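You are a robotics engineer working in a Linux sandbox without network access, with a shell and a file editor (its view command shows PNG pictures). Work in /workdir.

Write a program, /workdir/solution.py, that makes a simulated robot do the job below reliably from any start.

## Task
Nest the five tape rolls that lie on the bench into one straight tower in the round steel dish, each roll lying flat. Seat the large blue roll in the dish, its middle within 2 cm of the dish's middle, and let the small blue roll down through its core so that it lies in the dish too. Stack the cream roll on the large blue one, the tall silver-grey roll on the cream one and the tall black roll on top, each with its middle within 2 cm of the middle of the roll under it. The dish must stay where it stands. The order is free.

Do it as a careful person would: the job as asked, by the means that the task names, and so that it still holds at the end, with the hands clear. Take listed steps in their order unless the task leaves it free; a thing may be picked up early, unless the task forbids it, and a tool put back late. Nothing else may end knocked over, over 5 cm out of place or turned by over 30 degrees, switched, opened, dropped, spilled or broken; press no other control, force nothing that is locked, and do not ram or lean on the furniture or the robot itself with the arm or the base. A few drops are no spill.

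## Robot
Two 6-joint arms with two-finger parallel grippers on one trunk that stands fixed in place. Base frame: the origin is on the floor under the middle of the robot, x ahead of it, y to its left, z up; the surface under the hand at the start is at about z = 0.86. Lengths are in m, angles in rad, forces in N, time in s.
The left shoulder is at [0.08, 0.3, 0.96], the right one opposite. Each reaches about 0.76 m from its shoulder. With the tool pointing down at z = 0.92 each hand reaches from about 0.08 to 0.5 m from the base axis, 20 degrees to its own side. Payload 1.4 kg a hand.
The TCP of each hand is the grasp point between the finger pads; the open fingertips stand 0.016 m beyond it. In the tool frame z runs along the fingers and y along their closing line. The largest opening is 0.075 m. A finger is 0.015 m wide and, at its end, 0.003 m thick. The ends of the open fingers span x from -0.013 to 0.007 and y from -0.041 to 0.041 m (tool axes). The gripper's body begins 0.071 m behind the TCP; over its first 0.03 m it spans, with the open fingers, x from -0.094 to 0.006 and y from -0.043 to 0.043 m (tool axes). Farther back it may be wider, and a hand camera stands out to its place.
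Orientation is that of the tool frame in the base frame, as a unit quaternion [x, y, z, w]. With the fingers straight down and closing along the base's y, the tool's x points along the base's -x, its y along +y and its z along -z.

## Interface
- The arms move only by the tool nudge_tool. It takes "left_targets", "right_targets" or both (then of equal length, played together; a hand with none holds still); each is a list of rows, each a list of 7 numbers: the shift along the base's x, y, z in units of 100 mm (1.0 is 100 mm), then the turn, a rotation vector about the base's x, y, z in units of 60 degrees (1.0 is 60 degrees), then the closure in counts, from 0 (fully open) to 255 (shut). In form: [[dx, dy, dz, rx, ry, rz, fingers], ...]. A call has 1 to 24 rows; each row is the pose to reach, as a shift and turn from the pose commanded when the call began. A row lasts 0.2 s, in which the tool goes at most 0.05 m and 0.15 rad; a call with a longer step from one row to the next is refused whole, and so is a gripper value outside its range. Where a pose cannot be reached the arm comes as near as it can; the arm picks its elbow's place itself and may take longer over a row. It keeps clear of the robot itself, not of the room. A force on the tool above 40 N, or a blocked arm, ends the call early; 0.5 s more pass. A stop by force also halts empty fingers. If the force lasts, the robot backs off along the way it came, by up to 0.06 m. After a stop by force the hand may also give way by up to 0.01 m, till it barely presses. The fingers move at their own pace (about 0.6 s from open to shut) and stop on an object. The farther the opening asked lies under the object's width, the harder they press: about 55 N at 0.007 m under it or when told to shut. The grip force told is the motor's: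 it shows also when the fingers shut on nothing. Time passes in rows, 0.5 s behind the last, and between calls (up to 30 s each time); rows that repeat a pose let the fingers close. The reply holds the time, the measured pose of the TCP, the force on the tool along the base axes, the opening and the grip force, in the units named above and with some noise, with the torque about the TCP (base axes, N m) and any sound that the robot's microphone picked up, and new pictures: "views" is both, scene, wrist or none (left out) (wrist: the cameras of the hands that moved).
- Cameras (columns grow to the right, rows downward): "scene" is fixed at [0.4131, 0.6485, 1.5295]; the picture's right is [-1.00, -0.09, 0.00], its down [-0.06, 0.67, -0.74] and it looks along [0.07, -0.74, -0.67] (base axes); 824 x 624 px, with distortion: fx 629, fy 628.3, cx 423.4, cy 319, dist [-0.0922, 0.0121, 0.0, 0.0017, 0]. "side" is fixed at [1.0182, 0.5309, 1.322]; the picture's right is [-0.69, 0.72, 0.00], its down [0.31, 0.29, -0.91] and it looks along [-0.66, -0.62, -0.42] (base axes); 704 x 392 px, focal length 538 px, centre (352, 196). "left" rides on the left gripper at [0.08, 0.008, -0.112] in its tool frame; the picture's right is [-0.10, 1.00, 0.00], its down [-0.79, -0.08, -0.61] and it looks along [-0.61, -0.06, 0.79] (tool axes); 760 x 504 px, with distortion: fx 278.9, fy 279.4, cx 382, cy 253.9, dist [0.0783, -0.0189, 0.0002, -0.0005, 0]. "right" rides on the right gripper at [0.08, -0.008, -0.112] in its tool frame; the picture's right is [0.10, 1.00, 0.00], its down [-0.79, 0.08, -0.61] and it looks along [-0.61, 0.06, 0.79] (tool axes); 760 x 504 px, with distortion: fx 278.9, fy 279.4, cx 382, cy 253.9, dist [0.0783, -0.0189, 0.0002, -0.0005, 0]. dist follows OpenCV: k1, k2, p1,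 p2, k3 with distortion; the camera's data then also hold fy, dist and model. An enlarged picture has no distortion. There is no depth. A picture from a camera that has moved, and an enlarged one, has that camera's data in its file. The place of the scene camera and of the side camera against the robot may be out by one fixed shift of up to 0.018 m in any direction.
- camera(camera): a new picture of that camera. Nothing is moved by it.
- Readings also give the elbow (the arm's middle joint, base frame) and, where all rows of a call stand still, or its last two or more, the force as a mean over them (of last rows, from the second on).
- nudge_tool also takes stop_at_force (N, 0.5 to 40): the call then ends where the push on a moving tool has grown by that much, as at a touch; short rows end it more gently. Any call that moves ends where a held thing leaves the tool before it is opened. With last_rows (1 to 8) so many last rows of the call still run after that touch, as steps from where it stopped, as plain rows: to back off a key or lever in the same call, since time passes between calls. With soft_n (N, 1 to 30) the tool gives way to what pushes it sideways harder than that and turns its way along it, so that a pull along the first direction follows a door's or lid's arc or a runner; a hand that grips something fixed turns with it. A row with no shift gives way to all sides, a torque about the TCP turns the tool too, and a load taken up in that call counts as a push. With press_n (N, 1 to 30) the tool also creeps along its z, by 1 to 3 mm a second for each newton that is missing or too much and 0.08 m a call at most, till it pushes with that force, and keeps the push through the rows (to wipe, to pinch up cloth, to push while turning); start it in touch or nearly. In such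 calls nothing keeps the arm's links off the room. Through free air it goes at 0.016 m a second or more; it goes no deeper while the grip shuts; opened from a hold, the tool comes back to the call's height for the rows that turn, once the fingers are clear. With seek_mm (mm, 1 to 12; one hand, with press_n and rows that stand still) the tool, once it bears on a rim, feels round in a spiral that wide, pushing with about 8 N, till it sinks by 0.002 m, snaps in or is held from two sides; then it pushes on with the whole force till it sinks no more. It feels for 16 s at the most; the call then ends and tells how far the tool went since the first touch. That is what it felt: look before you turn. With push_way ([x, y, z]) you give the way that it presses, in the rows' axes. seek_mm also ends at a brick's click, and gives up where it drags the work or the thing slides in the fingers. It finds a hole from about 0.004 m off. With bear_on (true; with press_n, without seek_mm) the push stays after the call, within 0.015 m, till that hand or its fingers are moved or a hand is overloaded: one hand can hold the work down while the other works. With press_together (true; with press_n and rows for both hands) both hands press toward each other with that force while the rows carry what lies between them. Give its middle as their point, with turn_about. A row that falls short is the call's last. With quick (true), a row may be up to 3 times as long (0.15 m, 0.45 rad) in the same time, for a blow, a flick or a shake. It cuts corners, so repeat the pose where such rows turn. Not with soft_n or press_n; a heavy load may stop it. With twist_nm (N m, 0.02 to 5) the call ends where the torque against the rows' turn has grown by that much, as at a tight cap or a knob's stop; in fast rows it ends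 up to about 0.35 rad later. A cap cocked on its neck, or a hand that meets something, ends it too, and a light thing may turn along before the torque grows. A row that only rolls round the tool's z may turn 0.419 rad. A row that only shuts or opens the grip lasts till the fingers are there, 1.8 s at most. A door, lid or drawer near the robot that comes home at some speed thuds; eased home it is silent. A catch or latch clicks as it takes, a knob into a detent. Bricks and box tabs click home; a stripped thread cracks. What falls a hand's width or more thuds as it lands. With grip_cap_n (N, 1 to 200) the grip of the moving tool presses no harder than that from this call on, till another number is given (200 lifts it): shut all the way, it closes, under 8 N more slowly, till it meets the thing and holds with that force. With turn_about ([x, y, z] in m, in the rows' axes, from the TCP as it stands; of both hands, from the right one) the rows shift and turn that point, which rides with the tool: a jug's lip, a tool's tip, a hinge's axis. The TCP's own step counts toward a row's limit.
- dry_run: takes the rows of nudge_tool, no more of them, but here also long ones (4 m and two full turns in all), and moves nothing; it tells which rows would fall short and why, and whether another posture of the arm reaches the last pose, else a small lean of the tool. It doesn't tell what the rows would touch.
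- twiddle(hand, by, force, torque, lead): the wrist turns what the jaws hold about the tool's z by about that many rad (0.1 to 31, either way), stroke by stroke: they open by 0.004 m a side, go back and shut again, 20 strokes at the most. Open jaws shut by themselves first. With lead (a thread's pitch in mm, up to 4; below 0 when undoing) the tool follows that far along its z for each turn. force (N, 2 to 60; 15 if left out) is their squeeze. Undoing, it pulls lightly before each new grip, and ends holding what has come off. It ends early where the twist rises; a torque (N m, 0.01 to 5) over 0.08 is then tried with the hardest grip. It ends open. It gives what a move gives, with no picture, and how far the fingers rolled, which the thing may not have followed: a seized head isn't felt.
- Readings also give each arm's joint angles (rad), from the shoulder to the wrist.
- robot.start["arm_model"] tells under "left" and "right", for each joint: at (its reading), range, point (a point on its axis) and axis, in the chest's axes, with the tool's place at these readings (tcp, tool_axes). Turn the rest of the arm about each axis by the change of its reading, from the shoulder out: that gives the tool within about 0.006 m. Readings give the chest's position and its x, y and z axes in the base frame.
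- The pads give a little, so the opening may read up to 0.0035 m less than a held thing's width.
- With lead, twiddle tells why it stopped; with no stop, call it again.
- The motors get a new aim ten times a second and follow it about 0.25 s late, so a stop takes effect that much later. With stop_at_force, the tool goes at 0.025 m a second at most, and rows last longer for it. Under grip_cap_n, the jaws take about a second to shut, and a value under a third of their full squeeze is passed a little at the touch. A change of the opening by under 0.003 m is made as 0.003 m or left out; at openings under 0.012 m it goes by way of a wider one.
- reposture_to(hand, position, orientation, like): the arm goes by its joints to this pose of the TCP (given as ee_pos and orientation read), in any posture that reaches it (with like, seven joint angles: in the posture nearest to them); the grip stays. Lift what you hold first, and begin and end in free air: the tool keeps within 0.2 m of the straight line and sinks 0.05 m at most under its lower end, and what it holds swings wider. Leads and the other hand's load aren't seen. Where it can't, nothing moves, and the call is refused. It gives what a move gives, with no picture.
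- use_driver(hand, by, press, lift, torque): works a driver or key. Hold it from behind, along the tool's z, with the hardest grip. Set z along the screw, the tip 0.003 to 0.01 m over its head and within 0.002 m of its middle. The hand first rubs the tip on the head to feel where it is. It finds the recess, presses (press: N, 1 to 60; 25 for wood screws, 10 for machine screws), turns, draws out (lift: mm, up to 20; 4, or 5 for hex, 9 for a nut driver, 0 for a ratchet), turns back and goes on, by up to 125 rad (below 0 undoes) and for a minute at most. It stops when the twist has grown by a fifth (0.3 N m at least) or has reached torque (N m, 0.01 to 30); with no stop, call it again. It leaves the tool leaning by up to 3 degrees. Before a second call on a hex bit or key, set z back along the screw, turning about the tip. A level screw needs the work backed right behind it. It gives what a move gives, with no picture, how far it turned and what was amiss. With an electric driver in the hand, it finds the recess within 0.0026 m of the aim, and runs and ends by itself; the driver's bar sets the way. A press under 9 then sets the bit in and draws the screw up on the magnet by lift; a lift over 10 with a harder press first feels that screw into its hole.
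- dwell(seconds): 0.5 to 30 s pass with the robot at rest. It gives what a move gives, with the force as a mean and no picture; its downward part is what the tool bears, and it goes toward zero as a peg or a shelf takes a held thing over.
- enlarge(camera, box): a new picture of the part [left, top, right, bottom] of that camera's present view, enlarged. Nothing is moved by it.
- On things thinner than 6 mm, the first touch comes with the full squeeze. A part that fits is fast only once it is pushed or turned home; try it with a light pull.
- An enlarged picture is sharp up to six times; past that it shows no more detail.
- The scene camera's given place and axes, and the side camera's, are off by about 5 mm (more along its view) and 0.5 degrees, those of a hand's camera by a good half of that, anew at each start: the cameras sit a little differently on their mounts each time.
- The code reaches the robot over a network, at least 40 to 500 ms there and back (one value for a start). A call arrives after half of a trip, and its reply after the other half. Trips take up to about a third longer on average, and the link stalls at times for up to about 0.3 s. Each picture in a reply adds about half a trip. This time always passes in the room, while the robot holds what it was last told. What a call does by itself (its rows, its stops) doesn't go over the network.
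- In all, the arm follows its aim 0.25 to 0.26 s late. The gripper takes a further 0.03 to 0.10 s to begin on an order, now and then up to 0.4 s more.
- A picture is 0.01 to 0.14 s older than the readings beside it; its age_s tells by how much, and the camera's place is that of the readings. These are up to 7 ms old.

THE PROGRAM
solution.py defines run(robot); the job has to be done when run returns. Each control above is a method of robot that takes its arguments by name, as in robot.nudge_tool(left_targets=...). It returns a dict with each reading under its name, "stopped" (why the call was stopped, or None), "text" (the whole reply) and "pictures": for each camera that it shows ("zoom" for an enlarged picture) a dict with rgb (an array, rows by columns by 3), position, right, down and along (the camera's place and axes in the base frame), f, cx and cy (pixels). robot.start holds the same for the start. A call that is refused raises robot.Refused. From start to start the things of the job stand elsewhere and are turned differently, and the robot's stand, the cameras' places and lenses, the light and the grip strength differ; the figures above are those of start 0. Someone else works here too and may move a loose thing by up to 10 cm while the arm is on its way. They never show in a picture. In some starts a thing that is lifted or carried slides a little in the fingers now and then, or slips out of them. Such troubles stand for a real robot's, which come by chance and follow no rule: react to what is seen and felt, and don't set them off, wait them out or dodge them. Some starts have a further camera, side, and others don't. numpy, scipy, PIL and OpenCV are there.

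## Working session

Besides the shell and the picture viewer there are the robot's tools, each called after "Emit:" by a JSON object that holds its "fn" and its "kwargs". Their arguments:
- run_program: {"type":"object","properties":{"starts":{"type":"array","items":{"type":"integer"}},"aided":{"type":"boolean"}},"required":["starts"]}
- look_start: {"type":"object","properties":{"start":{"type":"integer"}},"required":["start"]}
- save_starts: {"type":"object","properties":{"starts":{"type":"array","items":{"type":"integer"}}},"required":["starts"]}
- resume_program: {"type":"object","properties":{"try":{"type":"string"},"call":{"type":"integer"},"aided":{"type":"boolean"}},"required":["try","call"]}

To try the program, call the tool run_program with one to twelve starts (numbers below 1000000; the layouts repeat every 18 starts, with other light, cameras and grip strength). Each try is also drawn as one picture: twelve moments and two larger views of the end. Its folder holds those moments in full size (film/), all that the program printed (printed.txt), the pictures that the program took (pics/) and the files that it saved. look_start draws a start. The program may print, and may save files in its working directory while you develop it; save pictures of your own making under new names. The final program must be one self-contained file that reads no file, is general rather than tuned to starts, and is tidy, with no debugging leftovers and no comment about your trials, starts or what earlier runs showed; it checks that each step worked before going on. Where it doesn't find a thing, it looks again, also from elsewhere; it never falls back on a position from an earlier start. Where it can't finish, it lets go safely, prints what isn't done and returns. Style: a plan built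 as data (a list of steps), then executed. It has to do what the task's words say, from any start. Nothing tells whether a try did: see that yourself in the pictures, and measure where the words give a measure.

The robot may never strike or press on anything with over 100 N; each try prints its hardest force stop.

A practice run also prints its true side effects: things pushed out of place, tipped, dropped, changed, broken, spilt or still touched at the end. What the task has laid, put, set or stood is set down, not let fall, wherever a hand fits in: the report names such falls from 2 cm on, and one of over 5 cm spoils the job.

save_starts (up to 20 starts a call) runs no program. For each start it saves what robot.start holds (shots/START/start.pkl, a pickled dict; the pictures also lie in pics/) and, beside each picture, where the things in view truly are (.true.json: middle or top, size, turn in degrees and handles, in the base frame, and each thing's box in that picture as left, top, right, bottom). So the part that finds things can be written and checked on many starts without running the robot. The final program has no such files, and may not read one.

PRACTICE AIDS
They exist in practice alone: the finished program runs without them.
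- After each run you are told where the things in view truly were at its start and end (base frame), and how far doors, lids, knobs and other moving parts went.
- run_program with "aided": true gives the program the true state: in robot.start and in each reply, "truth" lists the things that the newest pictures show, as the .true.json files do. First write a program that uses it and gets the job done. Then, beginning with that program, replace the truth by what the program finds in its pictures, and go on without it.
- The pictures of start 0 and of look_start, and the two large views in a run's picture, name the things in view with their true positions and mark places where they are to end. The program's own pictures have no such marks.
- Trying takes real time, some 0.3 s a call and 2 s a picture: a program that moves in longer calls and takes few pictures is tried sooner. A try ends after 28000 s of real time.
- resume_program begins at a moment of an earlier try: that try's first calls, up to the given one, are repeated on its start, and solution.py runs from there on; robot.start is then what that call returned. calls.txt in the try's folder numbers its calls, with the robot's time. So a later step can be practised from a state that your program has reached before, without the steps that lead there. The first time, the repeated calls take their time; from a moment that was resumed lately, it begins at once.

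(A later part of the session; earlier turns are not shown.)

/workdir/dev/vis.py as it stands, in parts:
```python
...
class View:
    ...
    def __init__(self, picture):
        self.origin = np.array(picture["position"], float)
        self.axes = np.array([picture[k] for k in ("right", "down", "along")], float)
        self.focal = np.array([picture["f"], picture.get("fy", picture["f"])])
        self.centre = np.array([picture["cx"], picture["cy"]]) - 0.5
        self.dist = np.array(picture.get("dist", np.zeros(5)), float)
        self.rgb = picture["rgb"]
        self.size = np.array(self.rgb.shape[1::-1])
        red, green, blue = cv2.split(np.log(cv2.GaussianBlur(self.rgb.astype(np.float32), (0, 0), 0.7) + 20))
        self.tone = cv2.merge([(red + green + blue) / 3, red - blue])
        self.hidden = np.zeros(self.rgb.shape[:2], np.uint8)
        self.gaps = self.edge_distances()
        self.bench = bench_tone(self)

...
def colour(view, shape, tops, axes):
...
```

View /workdir/m0.png

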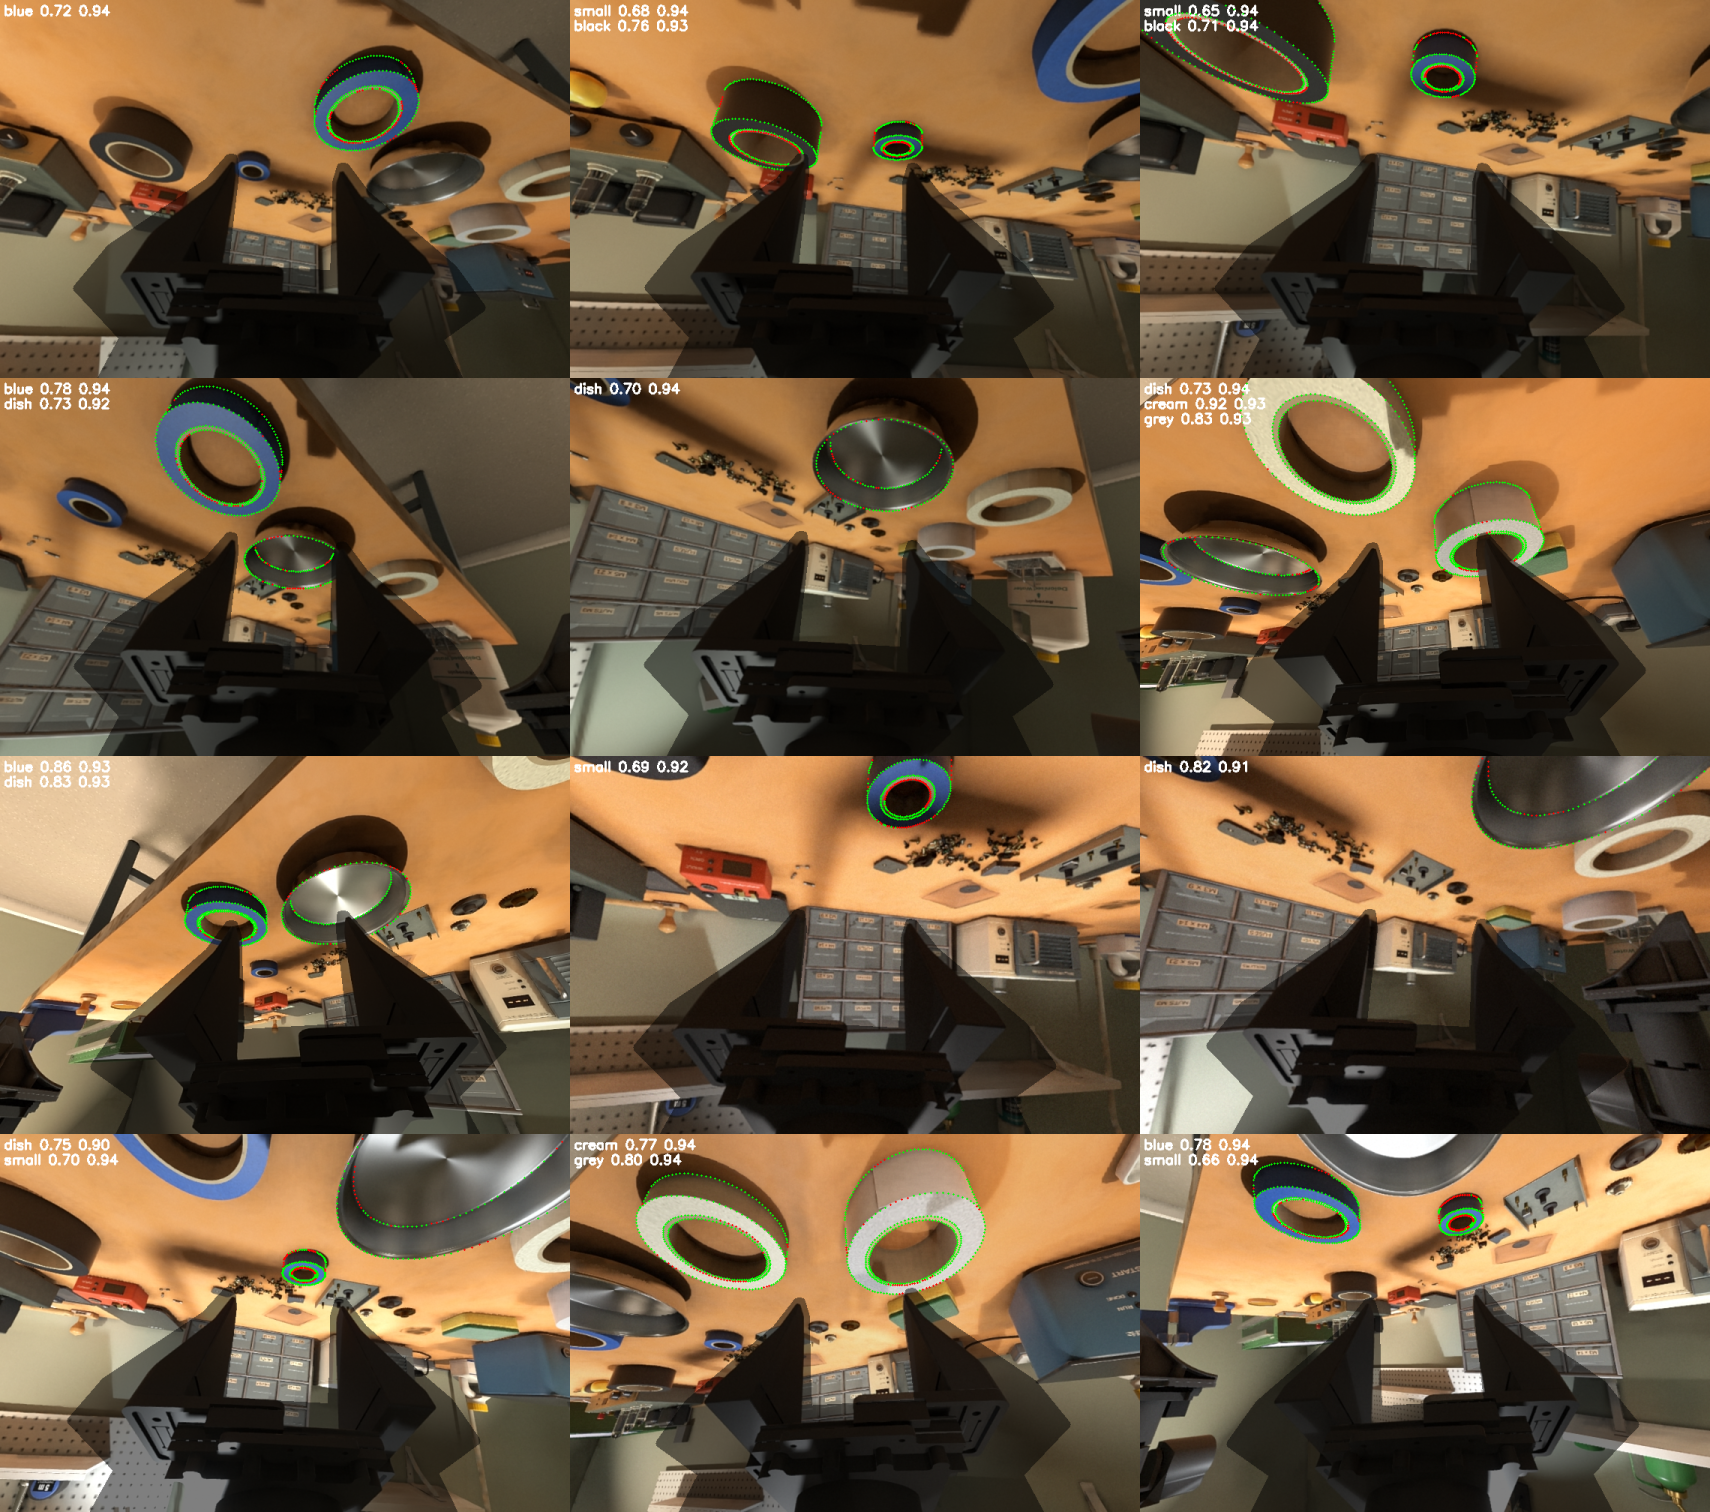

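```bash
cd /workdir; cat > dev/p1_vision.py <<'E'
"""Nest five tape rolls into one tower in the steel dish.

Things are found by fitting their known circles to the edges in a picture: first
in the fixed cameras, then from close by in the camera of the working hand.  A
roll is pinched by its wall, with the tool pitched forward as far as the reach
demands, and is steered onto its seat by what the hand camera sees of both.
"""
from dataclasses import dataclass, replace
from itertools import product

import cv2
import numpy as np
from scipy.spatial.transform import Rotation as Rot

UP = np.array([0.0, 0.0, 1.0])
BENCH_Z = 0.86
WORK_AREA = ((0.28, 0.82), (-0.62, 0.62))


# ------------------------------------------------------------------ the things

@dataclass(frozen=True)
class Shape:
    """A roll or the dish.  Colours are ranges relative to the bench's colour."""
    name: str
    radius: float
    height: float
    bore: float             # inner radius, at the bottom
    light: tuple
    warmth: tuple
    core: float = 0.0       # outer radius of a roll's cardboard core
    pinch: float = 0.0      # how deep the fingers take a roll's wall
    flare: float = 0.0      # how much the inner radius grows up to the rim
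    foot: float = 0.0       # height of the dish's floor over the bench
    sunk: bool = False      # its side is hidden in something else


DISH = Shape("dish", 0.075, 0.030, 0.0633, (-1.5, 0.5), (-0.85, -0.45), flare=0.006, foot=0.012)
BLUE = Shape("large blue roll", 0.056, 0.025, 0.038, (-1.3, 0.3), (-2.2, -1.05), 0.041, 0.016)
SMALL = Shape("small blue roll", 0.031, 0.019, 0.0173, (-1.3, 0.3), (-2.2, -1.05), 0.0204, 0.012)
CREAM = Shape("cream roll", 0.056, 0.025, 0.038, (-0.3, 0.8), (-0.66, -0.45), 0.041, 0.016)
GREY = Shape("silver-grey roll", 0.0575, 0.048, 0.038, (-0.3, 0.8), (-0.85, -0.6), 0.041, 0.023)
BLACK = Shape("black roll", 0.0575, 0.048, 0.038, (-2.0, -0.25), (-0.95, -0.5), 0.041, 0.023)
THINGS = (DISH, BLUE, SMALL, CREAM, GREY, BLACK)


@dataclass(frozen=True)
class Step:
    """Put a roll on its base, or down inside it onto the dish's floor."""
    roll: Shape
    base: Shape
    inside: bool = False


PLAN = [
    Step(BLUE, DISH, inside=True),
    Step(SMALL, BLUE, inside=True),
    Step(CREAM, BLUE),
    Step(GREY, CREAM),
    Step(BLACK, GREY),
]


class Trouble(Exception):
    """Something didn't go as expected; the step has to be tried afresh."""


# -------------------------------------------------------------------- geometry

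def unit(v):
    return v / np.maximum(np.linalg.norm(v, axis=-1, keepdims=True), 1e-9)


def across(v):
    """Length of the level part of a vector."""
    return np.hypot(v[..., 0], v[..., 1])


def turn_onto(a, b):
    """The smallest rotation that takes direction a to direction b."""
    hinge = np.cross(a, b)
    return Rot.from_rotvec(unit(hinge) * np.arctan2(np.linalg.norm(hinge), a @ b))


def spokes(axes, count):
    """Unit vectors evenly round an axis, or round each of many."""
    axes = axes[..., None, :]
    first = unit(np.cross(axes, [0.6, 0.77, 0.2]))
    angles = np.linspace(0, 2 * np.pi, count, endpoint=False)[:, None]
    return np.cos(angles) * first + np.sin(angles) * np.cross(axes, first)


@dataclass(frozen=True)
class Place:
    """Where a round thing is: the middle of its top, and its axis."""
    top: np.ndarray
    axis: np.ndarray

    @property
    def tilt(self):
        return np.arccos(min(abs(self.axis[2]), 1.0))

    def shifted(self, shift):
        return Place(self.top + shift, self.axis)

    def rims(self, shape):
        """Points round the upper and the lower outer edge."""
        rim = self.top + shape.radius * spokes(self.axis, 24)
        return np.vstack([rim, rim - shape.height * self.axis])


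@dataclass(frozen=True)
class Pose:
    """A pose of the tool."""
    position: np.ndarray
    rotation: Rot

    def shifted(self, shift):
        return Pose(self.position + shift, self.rotation)

    def points(self, local):
        return self.position + self.rotation.apply(local)

    def to_base(self, place):
        return Place(self.points(place.top), self.rotation.apply(place.axis))

    def to_tool(self, place):
        back = self.rotation.inv()
        return Place(back.apply(place.top - self.position), back.apply(place.axis))

    def towards(self, other, share):
        turn = (other.rotation * self.rotation.inv()).as_rotvec()
        return Pose(self.position + share * (other.position - self.position),
                    Rot.from_rotvec(share * turn) * self.rotation)


def pointing(heading, pitch):
    """The tool pitched from straight down toward a heading, its jaws closing level."""
    return Rot.from_euler("ZY", [heading, np.pi - pitch])


def slab(z, xs, ys):
    return [(x, y, z) for x in xs for y in ys]


def hand_parts(gap):
    """Corners of the convex parts of a hand, in the tool frame."""
    parts = []
    for side in (-1, 1):
        face = side * gap / 2
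        tip = slab(0.016, (-0.007, 0.006), (face, face + side * 0.003))
        neck = slab(-0.014, (-0.033, 0.006), (face, face + side * 0.008))
        root = slab(-0.062, (-0.09, 0.006), (face, face + side * 0.029))
        parts += [tip + neck, neck + root]
    for near, far, xs, half in ((-0.062, -0.1, (-0.094, 0.006), max(0.047, gap / 2 + 0.029)),
                                (-0.1, -0.16, (-0.075, -0.013), 0.032)):
        parts.append(slab(near, xs, (-half, half)) + slab(far, xs, (-half, half)))
    return [np.array(part) for part in parts]


def hand_points(gap):
    """Points all over a hand with its camera and wrist, in the tool frame."""
    shares = np.linspace(0, 1, 5)[:, None, None]
    edges = [(part[:4] + shares * (part[4:] - part[:4])).reshape(-1, 3) for part in hand_parts(gap)]
    camera = slab(-0.105, (0.07, 0.088), (-0.02, 0.02)) + slab(-0.125, (0.03, 0.1), (-0.02, 0.02))
    wrist = slab(-0.2, (-0.12, -0.01), (-0.04, 0.04)) + slab(-0.27, (-0.08, 0.0), (-0.04, 0.04))
    return np.vstack(edges + [camera, wrist])


def clearance(points, places):
    """How near the points come to the bench or to the wall of any of the things."""
    nearest = points[:, 2].min() - BENCH_Z
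    for shape, place in places.items():
        height = (points - place.top) @ place.axis
        radius = np.linalg.norm(points - place.top - height[:, None] * place.axis, axis=1)
        inner = shape.bore + shape.flare * np.clip(1 + height / shape.height, 0, 1)
        beside = np.maximum(inner - radius, radius - shape.radius)
        beyond = np.maximum(height, -height - shape.height - shape.foot)
        nearest = min(nearest, np.maximum(beside, beyond).min())
    return nearest


# ---------------------------------------------------------------------- vision

RIM, CORE, BORE, WALL, FLOOR = range(5)


class View:
    """A picture with its camera, its tones (light, warmth) and its edges."""
    BINS = 8

    def __init__(self, picture, shrink=1, bench=None):
        self.origin = np.array(picture["position"], float)
        self.axes = np.array([picture[k] for k in ("right", "down", "along")], float)
        self.focal = np.array([picture["f"], picture.get("fy", picture["f"])]) / shrink
        self.centre = np.array([picture["cx"], picture["cy"]]) / shrink - 0.5
        self.dist = np.array(picture.get("dist", np.zeros(5)), float)
        rgb = cv2.resize(picture["rgb"].astype(np.float32), None, fx=1 / shrink, fy=1 / shrink,
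                         interpolation=cv2.INTER_AREA)
        red, green, blue = cv2.split(np.log(cv2.GaussianBlur(rgb, (0, 0), 0.7) + 20))
        self.tone = cv2.merge([(red + green + blue) / 3, red - blue])
        self.size = np.array(red.shape[::-1])
        self.hidden = np.zeros(red.shape, np.uint8)
        self.bench = self.bench_tone() if bench is None else bench
        self.edge_gaps = self.distances_to_edges()

    def bench_tone(self):
        tones = self.tone[::4, ::4].reshape(-1, 2)
        warm = tones[tones[:, 1] > np.percentile(tones[:, 1], 97) - 0.25]
        return np.array([np.percentile(warm[:, 0], 65), np.median(warm[:, 1])])

    def distances_to_edges(self):
        """For each of a few directions, how far a pixel is from an edge that runs that way."""
        dx, dy = (cv2.Sobel(self.tone, cv2.CV_32F, *order) * 125 for order in ((1, 0), (0, 1)))
        by_warmth = np.diff(dx ** 2 + dy ** 2)[..., 0] > 0
        dx, dy = (np.where(by_warmth, d[..., 1], d[..., 0]) for d in (dx, dy))
        edges = cv2.Canny(dx.astype(np.int16), dy.astype(np.int16), 18, 36, L2gradient=True) > 0
        way = np.arctan2(dy, dx) / np.pi * self.BINS + self.BINS / 2
        blanks = [~edges | (np.abs((way - k) % self.BINS - self.BINS / 2) > 0.95) for k in range(self.BINS)]
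        return np.array([cv2.distanceTransform(b.astype(np.uint8), cv2.DIST_L2, 3) for b in blanks])

    def project(self, points):
        local = (points - self.origin) @ self.axes.T
        x, y = np.moveaxis(local[..., :2] / np.maximum(local[..., 2:], 1e-3), -1, 0)
        k1, k2, p1, p2, k3 = self.dist
        r2 = np.minimum(x * x + y * y, 3.0)
        gain = 1 + r2 * (k1 + r2 * (k2 + r2 * k3)) + 2 * (p1 * y + p2 * x)
        return np.stack([x * gain + p2 * r2, y * gain + p1 * r2], -1) * self.focal + self.centre

    def pixels(self, uv):
        """Whole columns and rows, and whether the picture has a clear sight of each."""
        inside = ((uv > 2) & (uv < self.size - 3)).all(-1)
        u, v = np.moveaxis(np.rint(np.clip(uv, 0, self.size - 1)).astype(int), -1, 0)
        return u, v, inside & (self.hidden[v, u] == 0)

    def hide(self, points):
        """Mask out what lies behind a convex body."""
        hull = cv2.convexHull(np.clip(self.project(points), -3000, 3000).astype(np.int32))
        cv2.fillConvexPoly(self.hidden, hull, 1)
        cv2.polylines(self.hidden, [hull], True, 1, 9)


def outline(view, shape, tops, axes, count):
    """A shape's edges at many places: points, pixels, normals, kinds and which face the camera."""
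    tops, axes = tops[:, None], axes[:, None]
    rise = ((view.origin - tops) * axes).sum(-1, keepdims=True)
    level = view.origin - tops - rise * axes
    away = np.linalg.norm(level, axis=-1, keepdims=True)
    front = unit(level + 1e-9)
    side = np.cross(axes, front)
    facing = np.arccos(shape.radius / np.maximum(away, shape.radius))
    full = np.linspace(-np.pi, np.pi, count, endpoint=False)[None, :, None]

    def arc(radius, drop, angles, kind, seen):
        radial = np.cos(angles) * front + np.sin(angles) * side
        return tops + radius * radial - drop * axes, np.cross(axes, radial), kind, seen

    parts = [arc(shape.radius, 0, full, RIM, (rise > 0) | (np.abs(full) < facing))]
    if shape.core:
        parts += [arc(r, 0, full, kind, rise > 0.1 * away) for r, kind in ((shape.core, CORE), (shape.bore, BORE))]
    else:
        share = shape.height / np.maximum(rise + shape.height, shape.height)
        exits = np.abs((1 - share) * shape.bore * np.exp(1j * full) + share * away)
        parts.append(arc(shape.bore, shape.height, full, FLOOR, exits < shape.bore + shape.flare))
    if shape.core and not shape.sunk:
        near = np.linspace(-0.95, 0.95, count // 2)[None, :, None] * facing
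        parts.append(arc(shape.radius, shape.height, near, WALL, facing > 0.3))
        drops = np.linspace(0.15, 0.85, max(2, round(count * shape.height / 0.4)))[None, :, None] * shape.height
        for sign in (-1, 1):
            points = arc(shape.radius, drops, sign * facing, WALL, None)[0]
            parts.append((points, sign * axes, WALL, facing > 0.6))
    points = np.concatenate([p for p, _, _, _ in parts], 1)
    tangents = np.concatenate([np.broadcast_to(t, p.shape) for p, t, _, _ in parts], 1)
    kinds = np.concatenate([np.full(p.shape[:2], k) for p, _, k, _ in parts], 1)
    seen = np.concatenate([np.broadcast_to(s[..., 0], p.shape[:2]) for p, _, _, s in parts], 1)
    uv = view.project(points)
    along = unit(view.project(points + 1e-4 * tangents) - uv)
    return points, uv, np.stack([-along[..., 1], along[..., 0]], -1), kinds, seen


def colour_match(view, shape, tops, axes):
    """How much of the top face has the shape's colour; full marks where it isn't in sight."""
    ring = tops[:, None] + spokes(axes, 16) * (max(shape.core, shape.bore) + shape.radius) / 2
    u, v, shown = view.pixels(view.project(ring))
    shown &= (unit(view.origin - tops) * axes).sum(-1, keepdims=True) > 0.15
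    tone = view.tone[v, u] - view.bench
    low, high = np.array([shape.light, shape.warmth]).T
    miss = np.maximum(np.maximum(low - tone, tone - high), 0) / [0.3, 0.12]
    return ((np.exp(-0.5 * (miss ** 2).sum(-1)) * shown).sum(1) + 0.5) / (shown.sum(1) + 0.5)


def rough_match(view, shape, tops, axes, slack):
    """How well each of many places explains the picture, edges counting within slack pixels."""
    scores = []
    for k in range(0, len(tops), 2000):
        some = tops[k:k + 2000], axes[k:k + 2000]
        _, uv, normals, _, seen = outline(view, shape, *some, 24)
        u, v, shown = view.pixels(uv)
        ways = np.rint(np.arctan2(normals[..., 1], normals[..., 0]) / np.pi * view.BINS).astype(int) % view.BINS
        hits = np.exp(-0.5 * (view.edge_gaps[ways, v, u] / slack) ** 2) * (seen & shown)
        edges = hits.sum(1) / (0.7 * (seen & shown).sum(1) + 0.3 * seen.sum(1) + 1)
        scores.append(edges * (0.3 + colour_match(view, shape, *some)))
    return np.concatenate(scores)


def edge_offsets(view, shape, uv, normals, kinds, reach):
    """How far along its normal each outline point is from a fitting edge, and whether there is one."""
    steps = np.arange(-reach - 1, reach + 1.01, 0.5)
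    lines = (uv[:, None] + steps[:, None] * normals[:, None]).astype(np.float32)
    profile = cv2.remap(view.tone, lines[..., 0], lines[..., 1], cv2.INTER_LINEAR, borderMode=cv2.BORDER_REPLICATE)
    light, warmth = np.moveaxis(profile[:, 2:] - profile[:, :-2], -1, 0)
    cooler = np.maximum(-warmth, 0)
    strength = np.select([kinds[:, None] == CORE, kinds[:, None] == BORE],
                         [np.hypot(np.maximum(-light, 0) * (shape.light[0] < -1), cooler),
                          np.hypot(np.maximum(light, 0), cooler * (light > -0.02))],
                         np.hypot(light, warmth))
    steps, middle = steps[2:-2], strength[:, 1:-1]
    peaks = (middle >= strength[:, :-2]) & (middle > strength[:, 2:]) & (middle > 0.015)
    best = (peaks * middle / (middle + 0.06) * np.exp(-(steps / reach) ** 2)).argmax(1)
    rows = np.arange(len(uv))
    a, b, c = (strength[rows, best + k] for k in range(3))
    return steps[best] + 0.25 * (a - c) / np.minimum(a - 2 * b + c, -1e-6), peaks[rows, best]


@dataclass(frozen=True)
class Fit:
    place: Place
    edges: float    # share of the outline in sight that lies on edges
    colour: float
    shown: float    # share of the outline that is in sight

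    @property
    def merit(self):
        return self.edges * (0.3 + self.colour) * (1.5 + self.shown)

    @property
    def sure(self):
        return self.edges > 0.55 and self.colour > 0.5 and self.shown > 0.15


def refine(view, shape, start, expected, spread, lean):
    """Pull the outline onto the picture's edges, by robust least squares held near what is expected."""
    top, axis = start.top, start.axis
    stiffness = 1 / np.r_[spread * np.ones(3), lean, lean] ** 2
    for reach in (4, 3, 2, 2, 1.5):
        points, uv, normals, kinds, seen = (a[0] for a in outline(view, shape, top[None], axis[None], 96))
        use = seen & view.pixels(uv)[2]
        if use.sum() < 25:
            return Fit(start, 0.0, 0.0, 0.0)
        points, uv, normals, kinds = points[use], uv[use], normals[use], kinds[use]
        offsets, found = edge_offsets(view, shape, uv, normals, kinds, reach)
        hinges = spokes(axis, 4)[:2]
        motions = list(np.eye(3)) + [np.cross(hinge, points - top) for hinge in hinges]
        jacobian = np.stack([((view.project(points + 1e-5 * m) - uv) * normals).sum(1) / 1e-5 for m in motions], 1)
        pull = np.r_[expected.top - top, hinges @ np.cross(axis, expected.axis)]
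        step = np.zeros(5)
        for scale in reach / np.array([1, 2, 3, 3]):
            weights = 0.15 * found / (scale + (offsets - jacobian @ step) ** 2 / scale) ** 2
            step = np.linalg.solve(jacobian.T @ (jacobian * weights[:, None]) + np.diag(stiffness),
                                   jacobian.T @ (weights * offsets) + stiffness * pull)
        top, axis = top + step[:3], Rot.from_rotvec(step[3:] @ hinges).apply(axis)
    hits = found * np.exp(-(offsets - jacobian @ step) ** 2)
    return Fit(Place(top, axis), hits.mean(), colour_match(view, shape, top[None], axis[None])[0], use.sum() / seen.sum())


def leaders(tops, scores, count, apart, share=1):
    """The best-scoring candidates, with no more than share of them close together."""
    chosen = []
    for k in np.argsort(-scores)[:1000]:
        if len(chosen) < count and (np.linalg.norm(tops[chosen] - tops[k], axis=1) < apart).sum() < share:
            chosen.append(k)
    return chosen


def locate(view, shape, expected, spread, lean, count=3000):
    """Search for a shape within spread (m) and lean (rad) of where it is expected."""
    rng = np.random.default_rng(0)
    tops = expected.top + rng.uniform(-1, 1, (count, 3)) * spread
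    axes = unit(expected.axis + rng.uniform(-1, 1, (count, 3)) * lean)
    distance = np.linalg.norm(expected.top - view.origin)
    pixel = distance / view.focal[0]
    for slack in (6, 4, 2.5):
        best = leaders(tops, rough_match(view, shape, tops, axes, slack), 30, 0.4 * shape.radius, 10)
        noise = rng.normal(size=(3, len(best), 40, 3)) * (np.arange(40) > 0)[:, None]
        stride = 0.6 * slack * pixel
        depth = min(stride * distance / shape.radius, np.min(spread) / 2)
        sight = unit(tops[best, None] - view.origin)
        tops = (tops[best, None] + stride * noise[0] + depth * noise[1, ..., :1] * sight).reshape(-1, 3)
        axes = unit(axes[best, None] + min(stride / shape.radius, lean / 3) * noise[2]).reshape(-1, 3)
    best = leaders(tops, rough_match(view, shape, tops, axes, 1.5), 4, 3 * pixel)
    starts = [expected] + [Place(tops[k], axes[k]) for k in best]
    return max((refine(view, shape, start, expected, spread, lean) for start in starts), key=lambda fit: fit.merit)


def bench_grid(pitch, z):
    x, y = np.meshgrid(*(np.arange(low, high, pitch) for low, high in WORK_AREA))
    return np.column_stack([x.ravel(), y.ravel(), np.full(x.size, z)])


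def scan_bench(view, shape):
    """The likeliest places of a shape that lies flat anywhere on the bench, the best first."""
    tops = bench_grid(0.006, BENCH_Z + shape.foot + shape.height)
    axes = np.tile(UP, (len(tops), 1))
    keep = (colour_match(view, shape, tops, axes) > 0.3) & view.pixels(view.project(tops))[2]
    if not keep.any():
        return []
    tops = tops[keep]
    starts = [Place(tops[k], UP) for k in leaders(tops, rough_match(view, shape, tops, axes[keep], 2), 6, 0.02)]
    return sorted((refine(view, shape, start, start, 0.012, 0.02) for start in starts), key=lambda fit: -fit.merit)
E
cat > dev/p2_arm.py <<'E'


# -------------------------------------------------------------------- the arms

FULL_GAP = 0.075
READY_GAP = 0.038


class Arm:
    """One arm.  Its poses are the readings, with the orientation put right by what its camera has seen."""

    def __init__(self, robot, name):
        self.robot, self.name = robot, name
        self.twist = Rot.identity()     # from the tool as read to the tool as it is
        self.bias = np.zeros(3)         # from the map to where this arm sees things
        self.closure = 0
        self.roll = self.hold = None    # what it carries, and where that is in the tool frame
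        self.take_readings(robot.start)
        model = robot.start["arm_model"][name]
        joints = np.array(model["point"])
        self.base = joints[0] + robot.start["chest position"]
        self.shoulder = across(joints[1] - joints[0]), joints[1][2] + robot.start["chest position"][2]
        self.links = np.linalg.norm(joints[3] - joints[1]), np.linalg.norm(joints[4] - joints[3])

    def take_readings(self, reply):
        self.reading = Pose(np.array(reply[f"{self.name}_ee_pos"]), Rot.from_quat(reply[f"{self.name}_orientation"]))
        self.gap = reply[f"{self.name}_finger_gap"]

    @property
    def pose(self):
        return Pose(self.reading.position, self.reading.rotation * self.twist)

    def heading(self, point):
        return np.arctan2(*(point - self.base)[1::-1])

    def spare_reach(self, pose):
        """How far a pose is within the arm's reach (m); an angle to a joint's end counts a tenth."""
        tool = (pose.rotation * self.twist.inv()).as_matrix()
        wrist = pose.position + tool @ [-0.044, 0, -0.1663] - self.base * [1, 1, 0]
        ahead = unit(wrist * [1, 1, 0])
        forward, upward = tool[:, 2] @ ahead, tool[2, 2]
        droop = np.pi - np.arctan2(forward, -upward)
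        out = across(wrist) - 0.074 * np.sin(droop) - self.shoulder[0]
        up = wrist[2] - 0.074 * np.cos(droop) - self.shoulder[1]
        upper, fore = self.links
        span = np.hypot(out, up)
        forearm = np.arctan2(out, up) + np.arccos(np.clip((span ** 2 + fore ** 2 - upper ** 2) / (2 * span * fore), -1, 1))
        roll = np.arccos(np.clip(tool[:, 0] @ (np.cos(droop) * ahead - np.sin(droop) * UP), -1, 1))
        angles = 1.77 - (droop - forearm), 1.29 + (droop - forearm), 2.05 - roll, np.hypot(forward, upward) - 0.2
        return min(upper + fore - span, span - 0.15, 0.1 * min(angles))

    def within_reach(self, pose):
        """The pose, drawn back toward the shoulder if it is too far off."""
        back = unit((self.base - pose.position) * [1, 1, 0]) * 0.002
        for _ in range(40):
            if self.spare_reach(pose) > 0.003 or self.spare_reach(pose.shifted(back)) < self.spare_reach(pose):
                break
            pose = pose.shifted(back)
        return pose

    def follow(self, poses, pace=0.03, look=False):
        """Move through the poses, by pace (m) a row at most; with look, return the hand camera's view."""
        path = [self.pose]
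        for pose in poses:
            last = path[-1]
            rows = max(np.linalg.norm(pose.position - last.position) / pace,
                       (pose.rotation * last.rotation.inv()).magnitude() / min(0.12, 6 * pace))
            rows = max(1, int(np.ceil(rows)))
            path += [last.towards(pose, k / rows) for k in range(1, rows + 1)]
        path += [path[-1]] * (2 if look else 1)
        for k in range(0, len(path) - 1, 24):
            start, last_call = path[k], k + 25 >= len(path)
            rows = [[*map(float, (pose.position - start.position) * 10),
                     *map(float, (pose.rotation * start.rotation.inv()).as_rotvec() * 3 / np.pi), self.closure]
                    for pose in path[k + 1:k + 25]]
            reply = self.robot.nudge_tool(**{f"{self.name}_targets": rows},
                                          views="wrist" if look and last_call else "none")
            self.take_readings(reply)
            if self.roll and self.closure == 255 and self.gap < 0.004:
                roll, self.roll = self.roll, None
                raise Trouble(f"the {roll.name} left the fingers")
            if reply["stopped"]:
                raise Trouble(f"the {self.name} arm was stopped: {reply['stopped']}")
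        return self.view(reply["pictures"][self.name]) if look else None

    def set_gap(self, gap):
        self.closure = int(np.clip(round(255 * (1 - gap / FULL_GAP)), 0, 255))
        self.follow([self.pose] * 2)

    def view(self, picture):
        view = View(picture)
        righting = self.pose.rotation * self.reading.rotation.inv()
        view.origin = self.pose.position + righting.apply(view.origin - self.pose.position)
        view.axes = righting.apply(view.axes)
        for part in hand_parts(self.gap):
            view.hide(self.pose.points(part))
        return view

    def level_by(self, place):
        """Learn the tool's true lean from a thing that lies level; returns the thing's place put right."""
        local = self.pose.to_tool(place)
        self.twist = self.reading.rotation.inv() * turn_onto(place.axis, UP) * self.pose.rotation
        return self.pose.to_base(local)

    def body(self, gap=None):
        """Points all over the hand and its load, in the tool frame."""
        points = hand_points(self.gap if gap is None else gap)
        return np.vstack([points, self.hold.rims(self.roll)]) if self.roll else points


def wall_pinch(roll, pitch, side):
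    """Where a roll is in the tool frame when the fingers, at that pitch, pinch its wall squarely."""
    sin, cos = np.sin(pitch), np.cos(pitch)
    corner = 0.016 * sin - 0.006 * cos
    back = corner - roll.pinch * np.tan(pitch)
    front = corner + 0.012 * cos + max(roll.pinch - 0.012 * sin, 0) * max(np.tan(np.radians(42) - pitch), 0)
    inner = np.sqrt(max(roll.bore ** 2 - ((front - back) / 2) ** 2, 0))
    top = np.array([(front + back) / 2, side * (roll.radius + inner) / 2, roll.pinch - 0.016 * cos - 0.006 * sin])
    return Pose(np.zeros(3), pointing(0, pitch)).to_tool(Place(top, UP))


def pose_for(hold, place, heading):
    """The tool's pose, facing a heading, at which what it holds comes to a place."""
    rotation = turn_onto(hold.axis, -UP)
    facing = np.cross(rotation.apply([0, 1, 0]), UP)
    rotation = Rot.from_euler("ZY", [heading, np.pi]) * Rot.from_euler("z", -np.arctan2(facing[1], facing[0])) * rotation
    rotation = turn_onto(UP, place.axis) * rotation
    return Pose(place.top - rotation.apply(hold.top), rotation)


def way_out(pose):
    """The direction in which the fingers leave a roll: between straight up and along themselves."""
    return unit(1.5 * UP - pose.rotation.apply(UP))
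E
cat > dev/t_arm.py <<'E'
exec(open('dev/p1_vision.py').read()); exec(open('dev/p2_arm.py').read())
import pickle,types
np.set_printoptions(suppress=True,precision=4)
L=pickle.load(open('runs/002_start0/log.pkl','rb'))
rb=types.SimpleNamespace(start=L[0][1]); a=Arm(rb,'right')
for t,r in L:
    if 'right_ee_pos' in r:
        a.take_readings(r); print(r['right_joint angles'],round(a.spare_reach(a.pose),4))
for th in (0.2,.7):
  for s in (1,-1):
    h=wall_pinch(BLUE,th,s); p=pose_for(h,Place(np.array([.5,0,.885]),UP),.4)
    print(p.position,(p.rotation*pointing(.4,th).inv()).magnitude(),p.to_base(h), p.points(hand_points(.02))[:,2].min())
print(pointing(0,0).as_quat(), pointing(0,.5).apply(UP))
E
python3 dev/t_arm.py
```

```text
[-0.005, 0.466, 0.0, 1.627, 1.042, 1.576, -0.005] 0.0487
[-0.005, 0.466, 0.0, 1.627, 1.042, 1.576, -0.005] 0.0487
[-0.005, 0.438, 0.0, 1.187, 1.506, 1.576, -0.005] 0.002
[-0.005, 0.438, 0.0, 1.187, 1.506, 1.576, -0.005] 0.0022
[0.134, 0.49, 0.0, 1.114, 1.527, 1.573, 0.002] -0.0002
[0.33, 0.417, 0.0, 1.356, 0.949, 1.595, 0.065] 0.0581
[0.197, 0.349, 0.0, 1.571, 0.438, 1.536, -0.044] 0.0799
[0.632, 0.618, 0.0, 0.951, 1.023, 1.574, 0.014] 0.0319
[0.656, 0.686, 0.0, 1.044, 0.627, 1.606, 0.035] 0.0406
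[0.623, 0.88, 0.0, 0.515, 1.515, 1.627, 0.435] 0.0004
[ 0.5128 -0.0446  0.8859] 1.1533057598711835e-16 Place(top=array([0.5  , 0.   , 0.885]), axis=array([-0., -0.,  1.])) 0.869
[0.4769 0.0403 0.8859] 1.1533057598711835e-16 Place(top=array([0.5  , 0.   , 0.885]), axis=array([-0., -0.,  1.])) 0.869
[ 0.5145 -0.0439  0.8851] 1.1796119636642288e-16 Place(top=array([0.5  , 0.   , 0.885]), axis=array([-0., -0.,  1.])) 0.869
[0.4786 0.041  0.8851] 1.1796119636642288e-16 Place(top=array([0.5  , 0.   , 0.885]), axis=array([-0., -0.,  1.])) 0.869
[0. 1. 0. 0.] [ 0.4794  0.     -0.8776]
```

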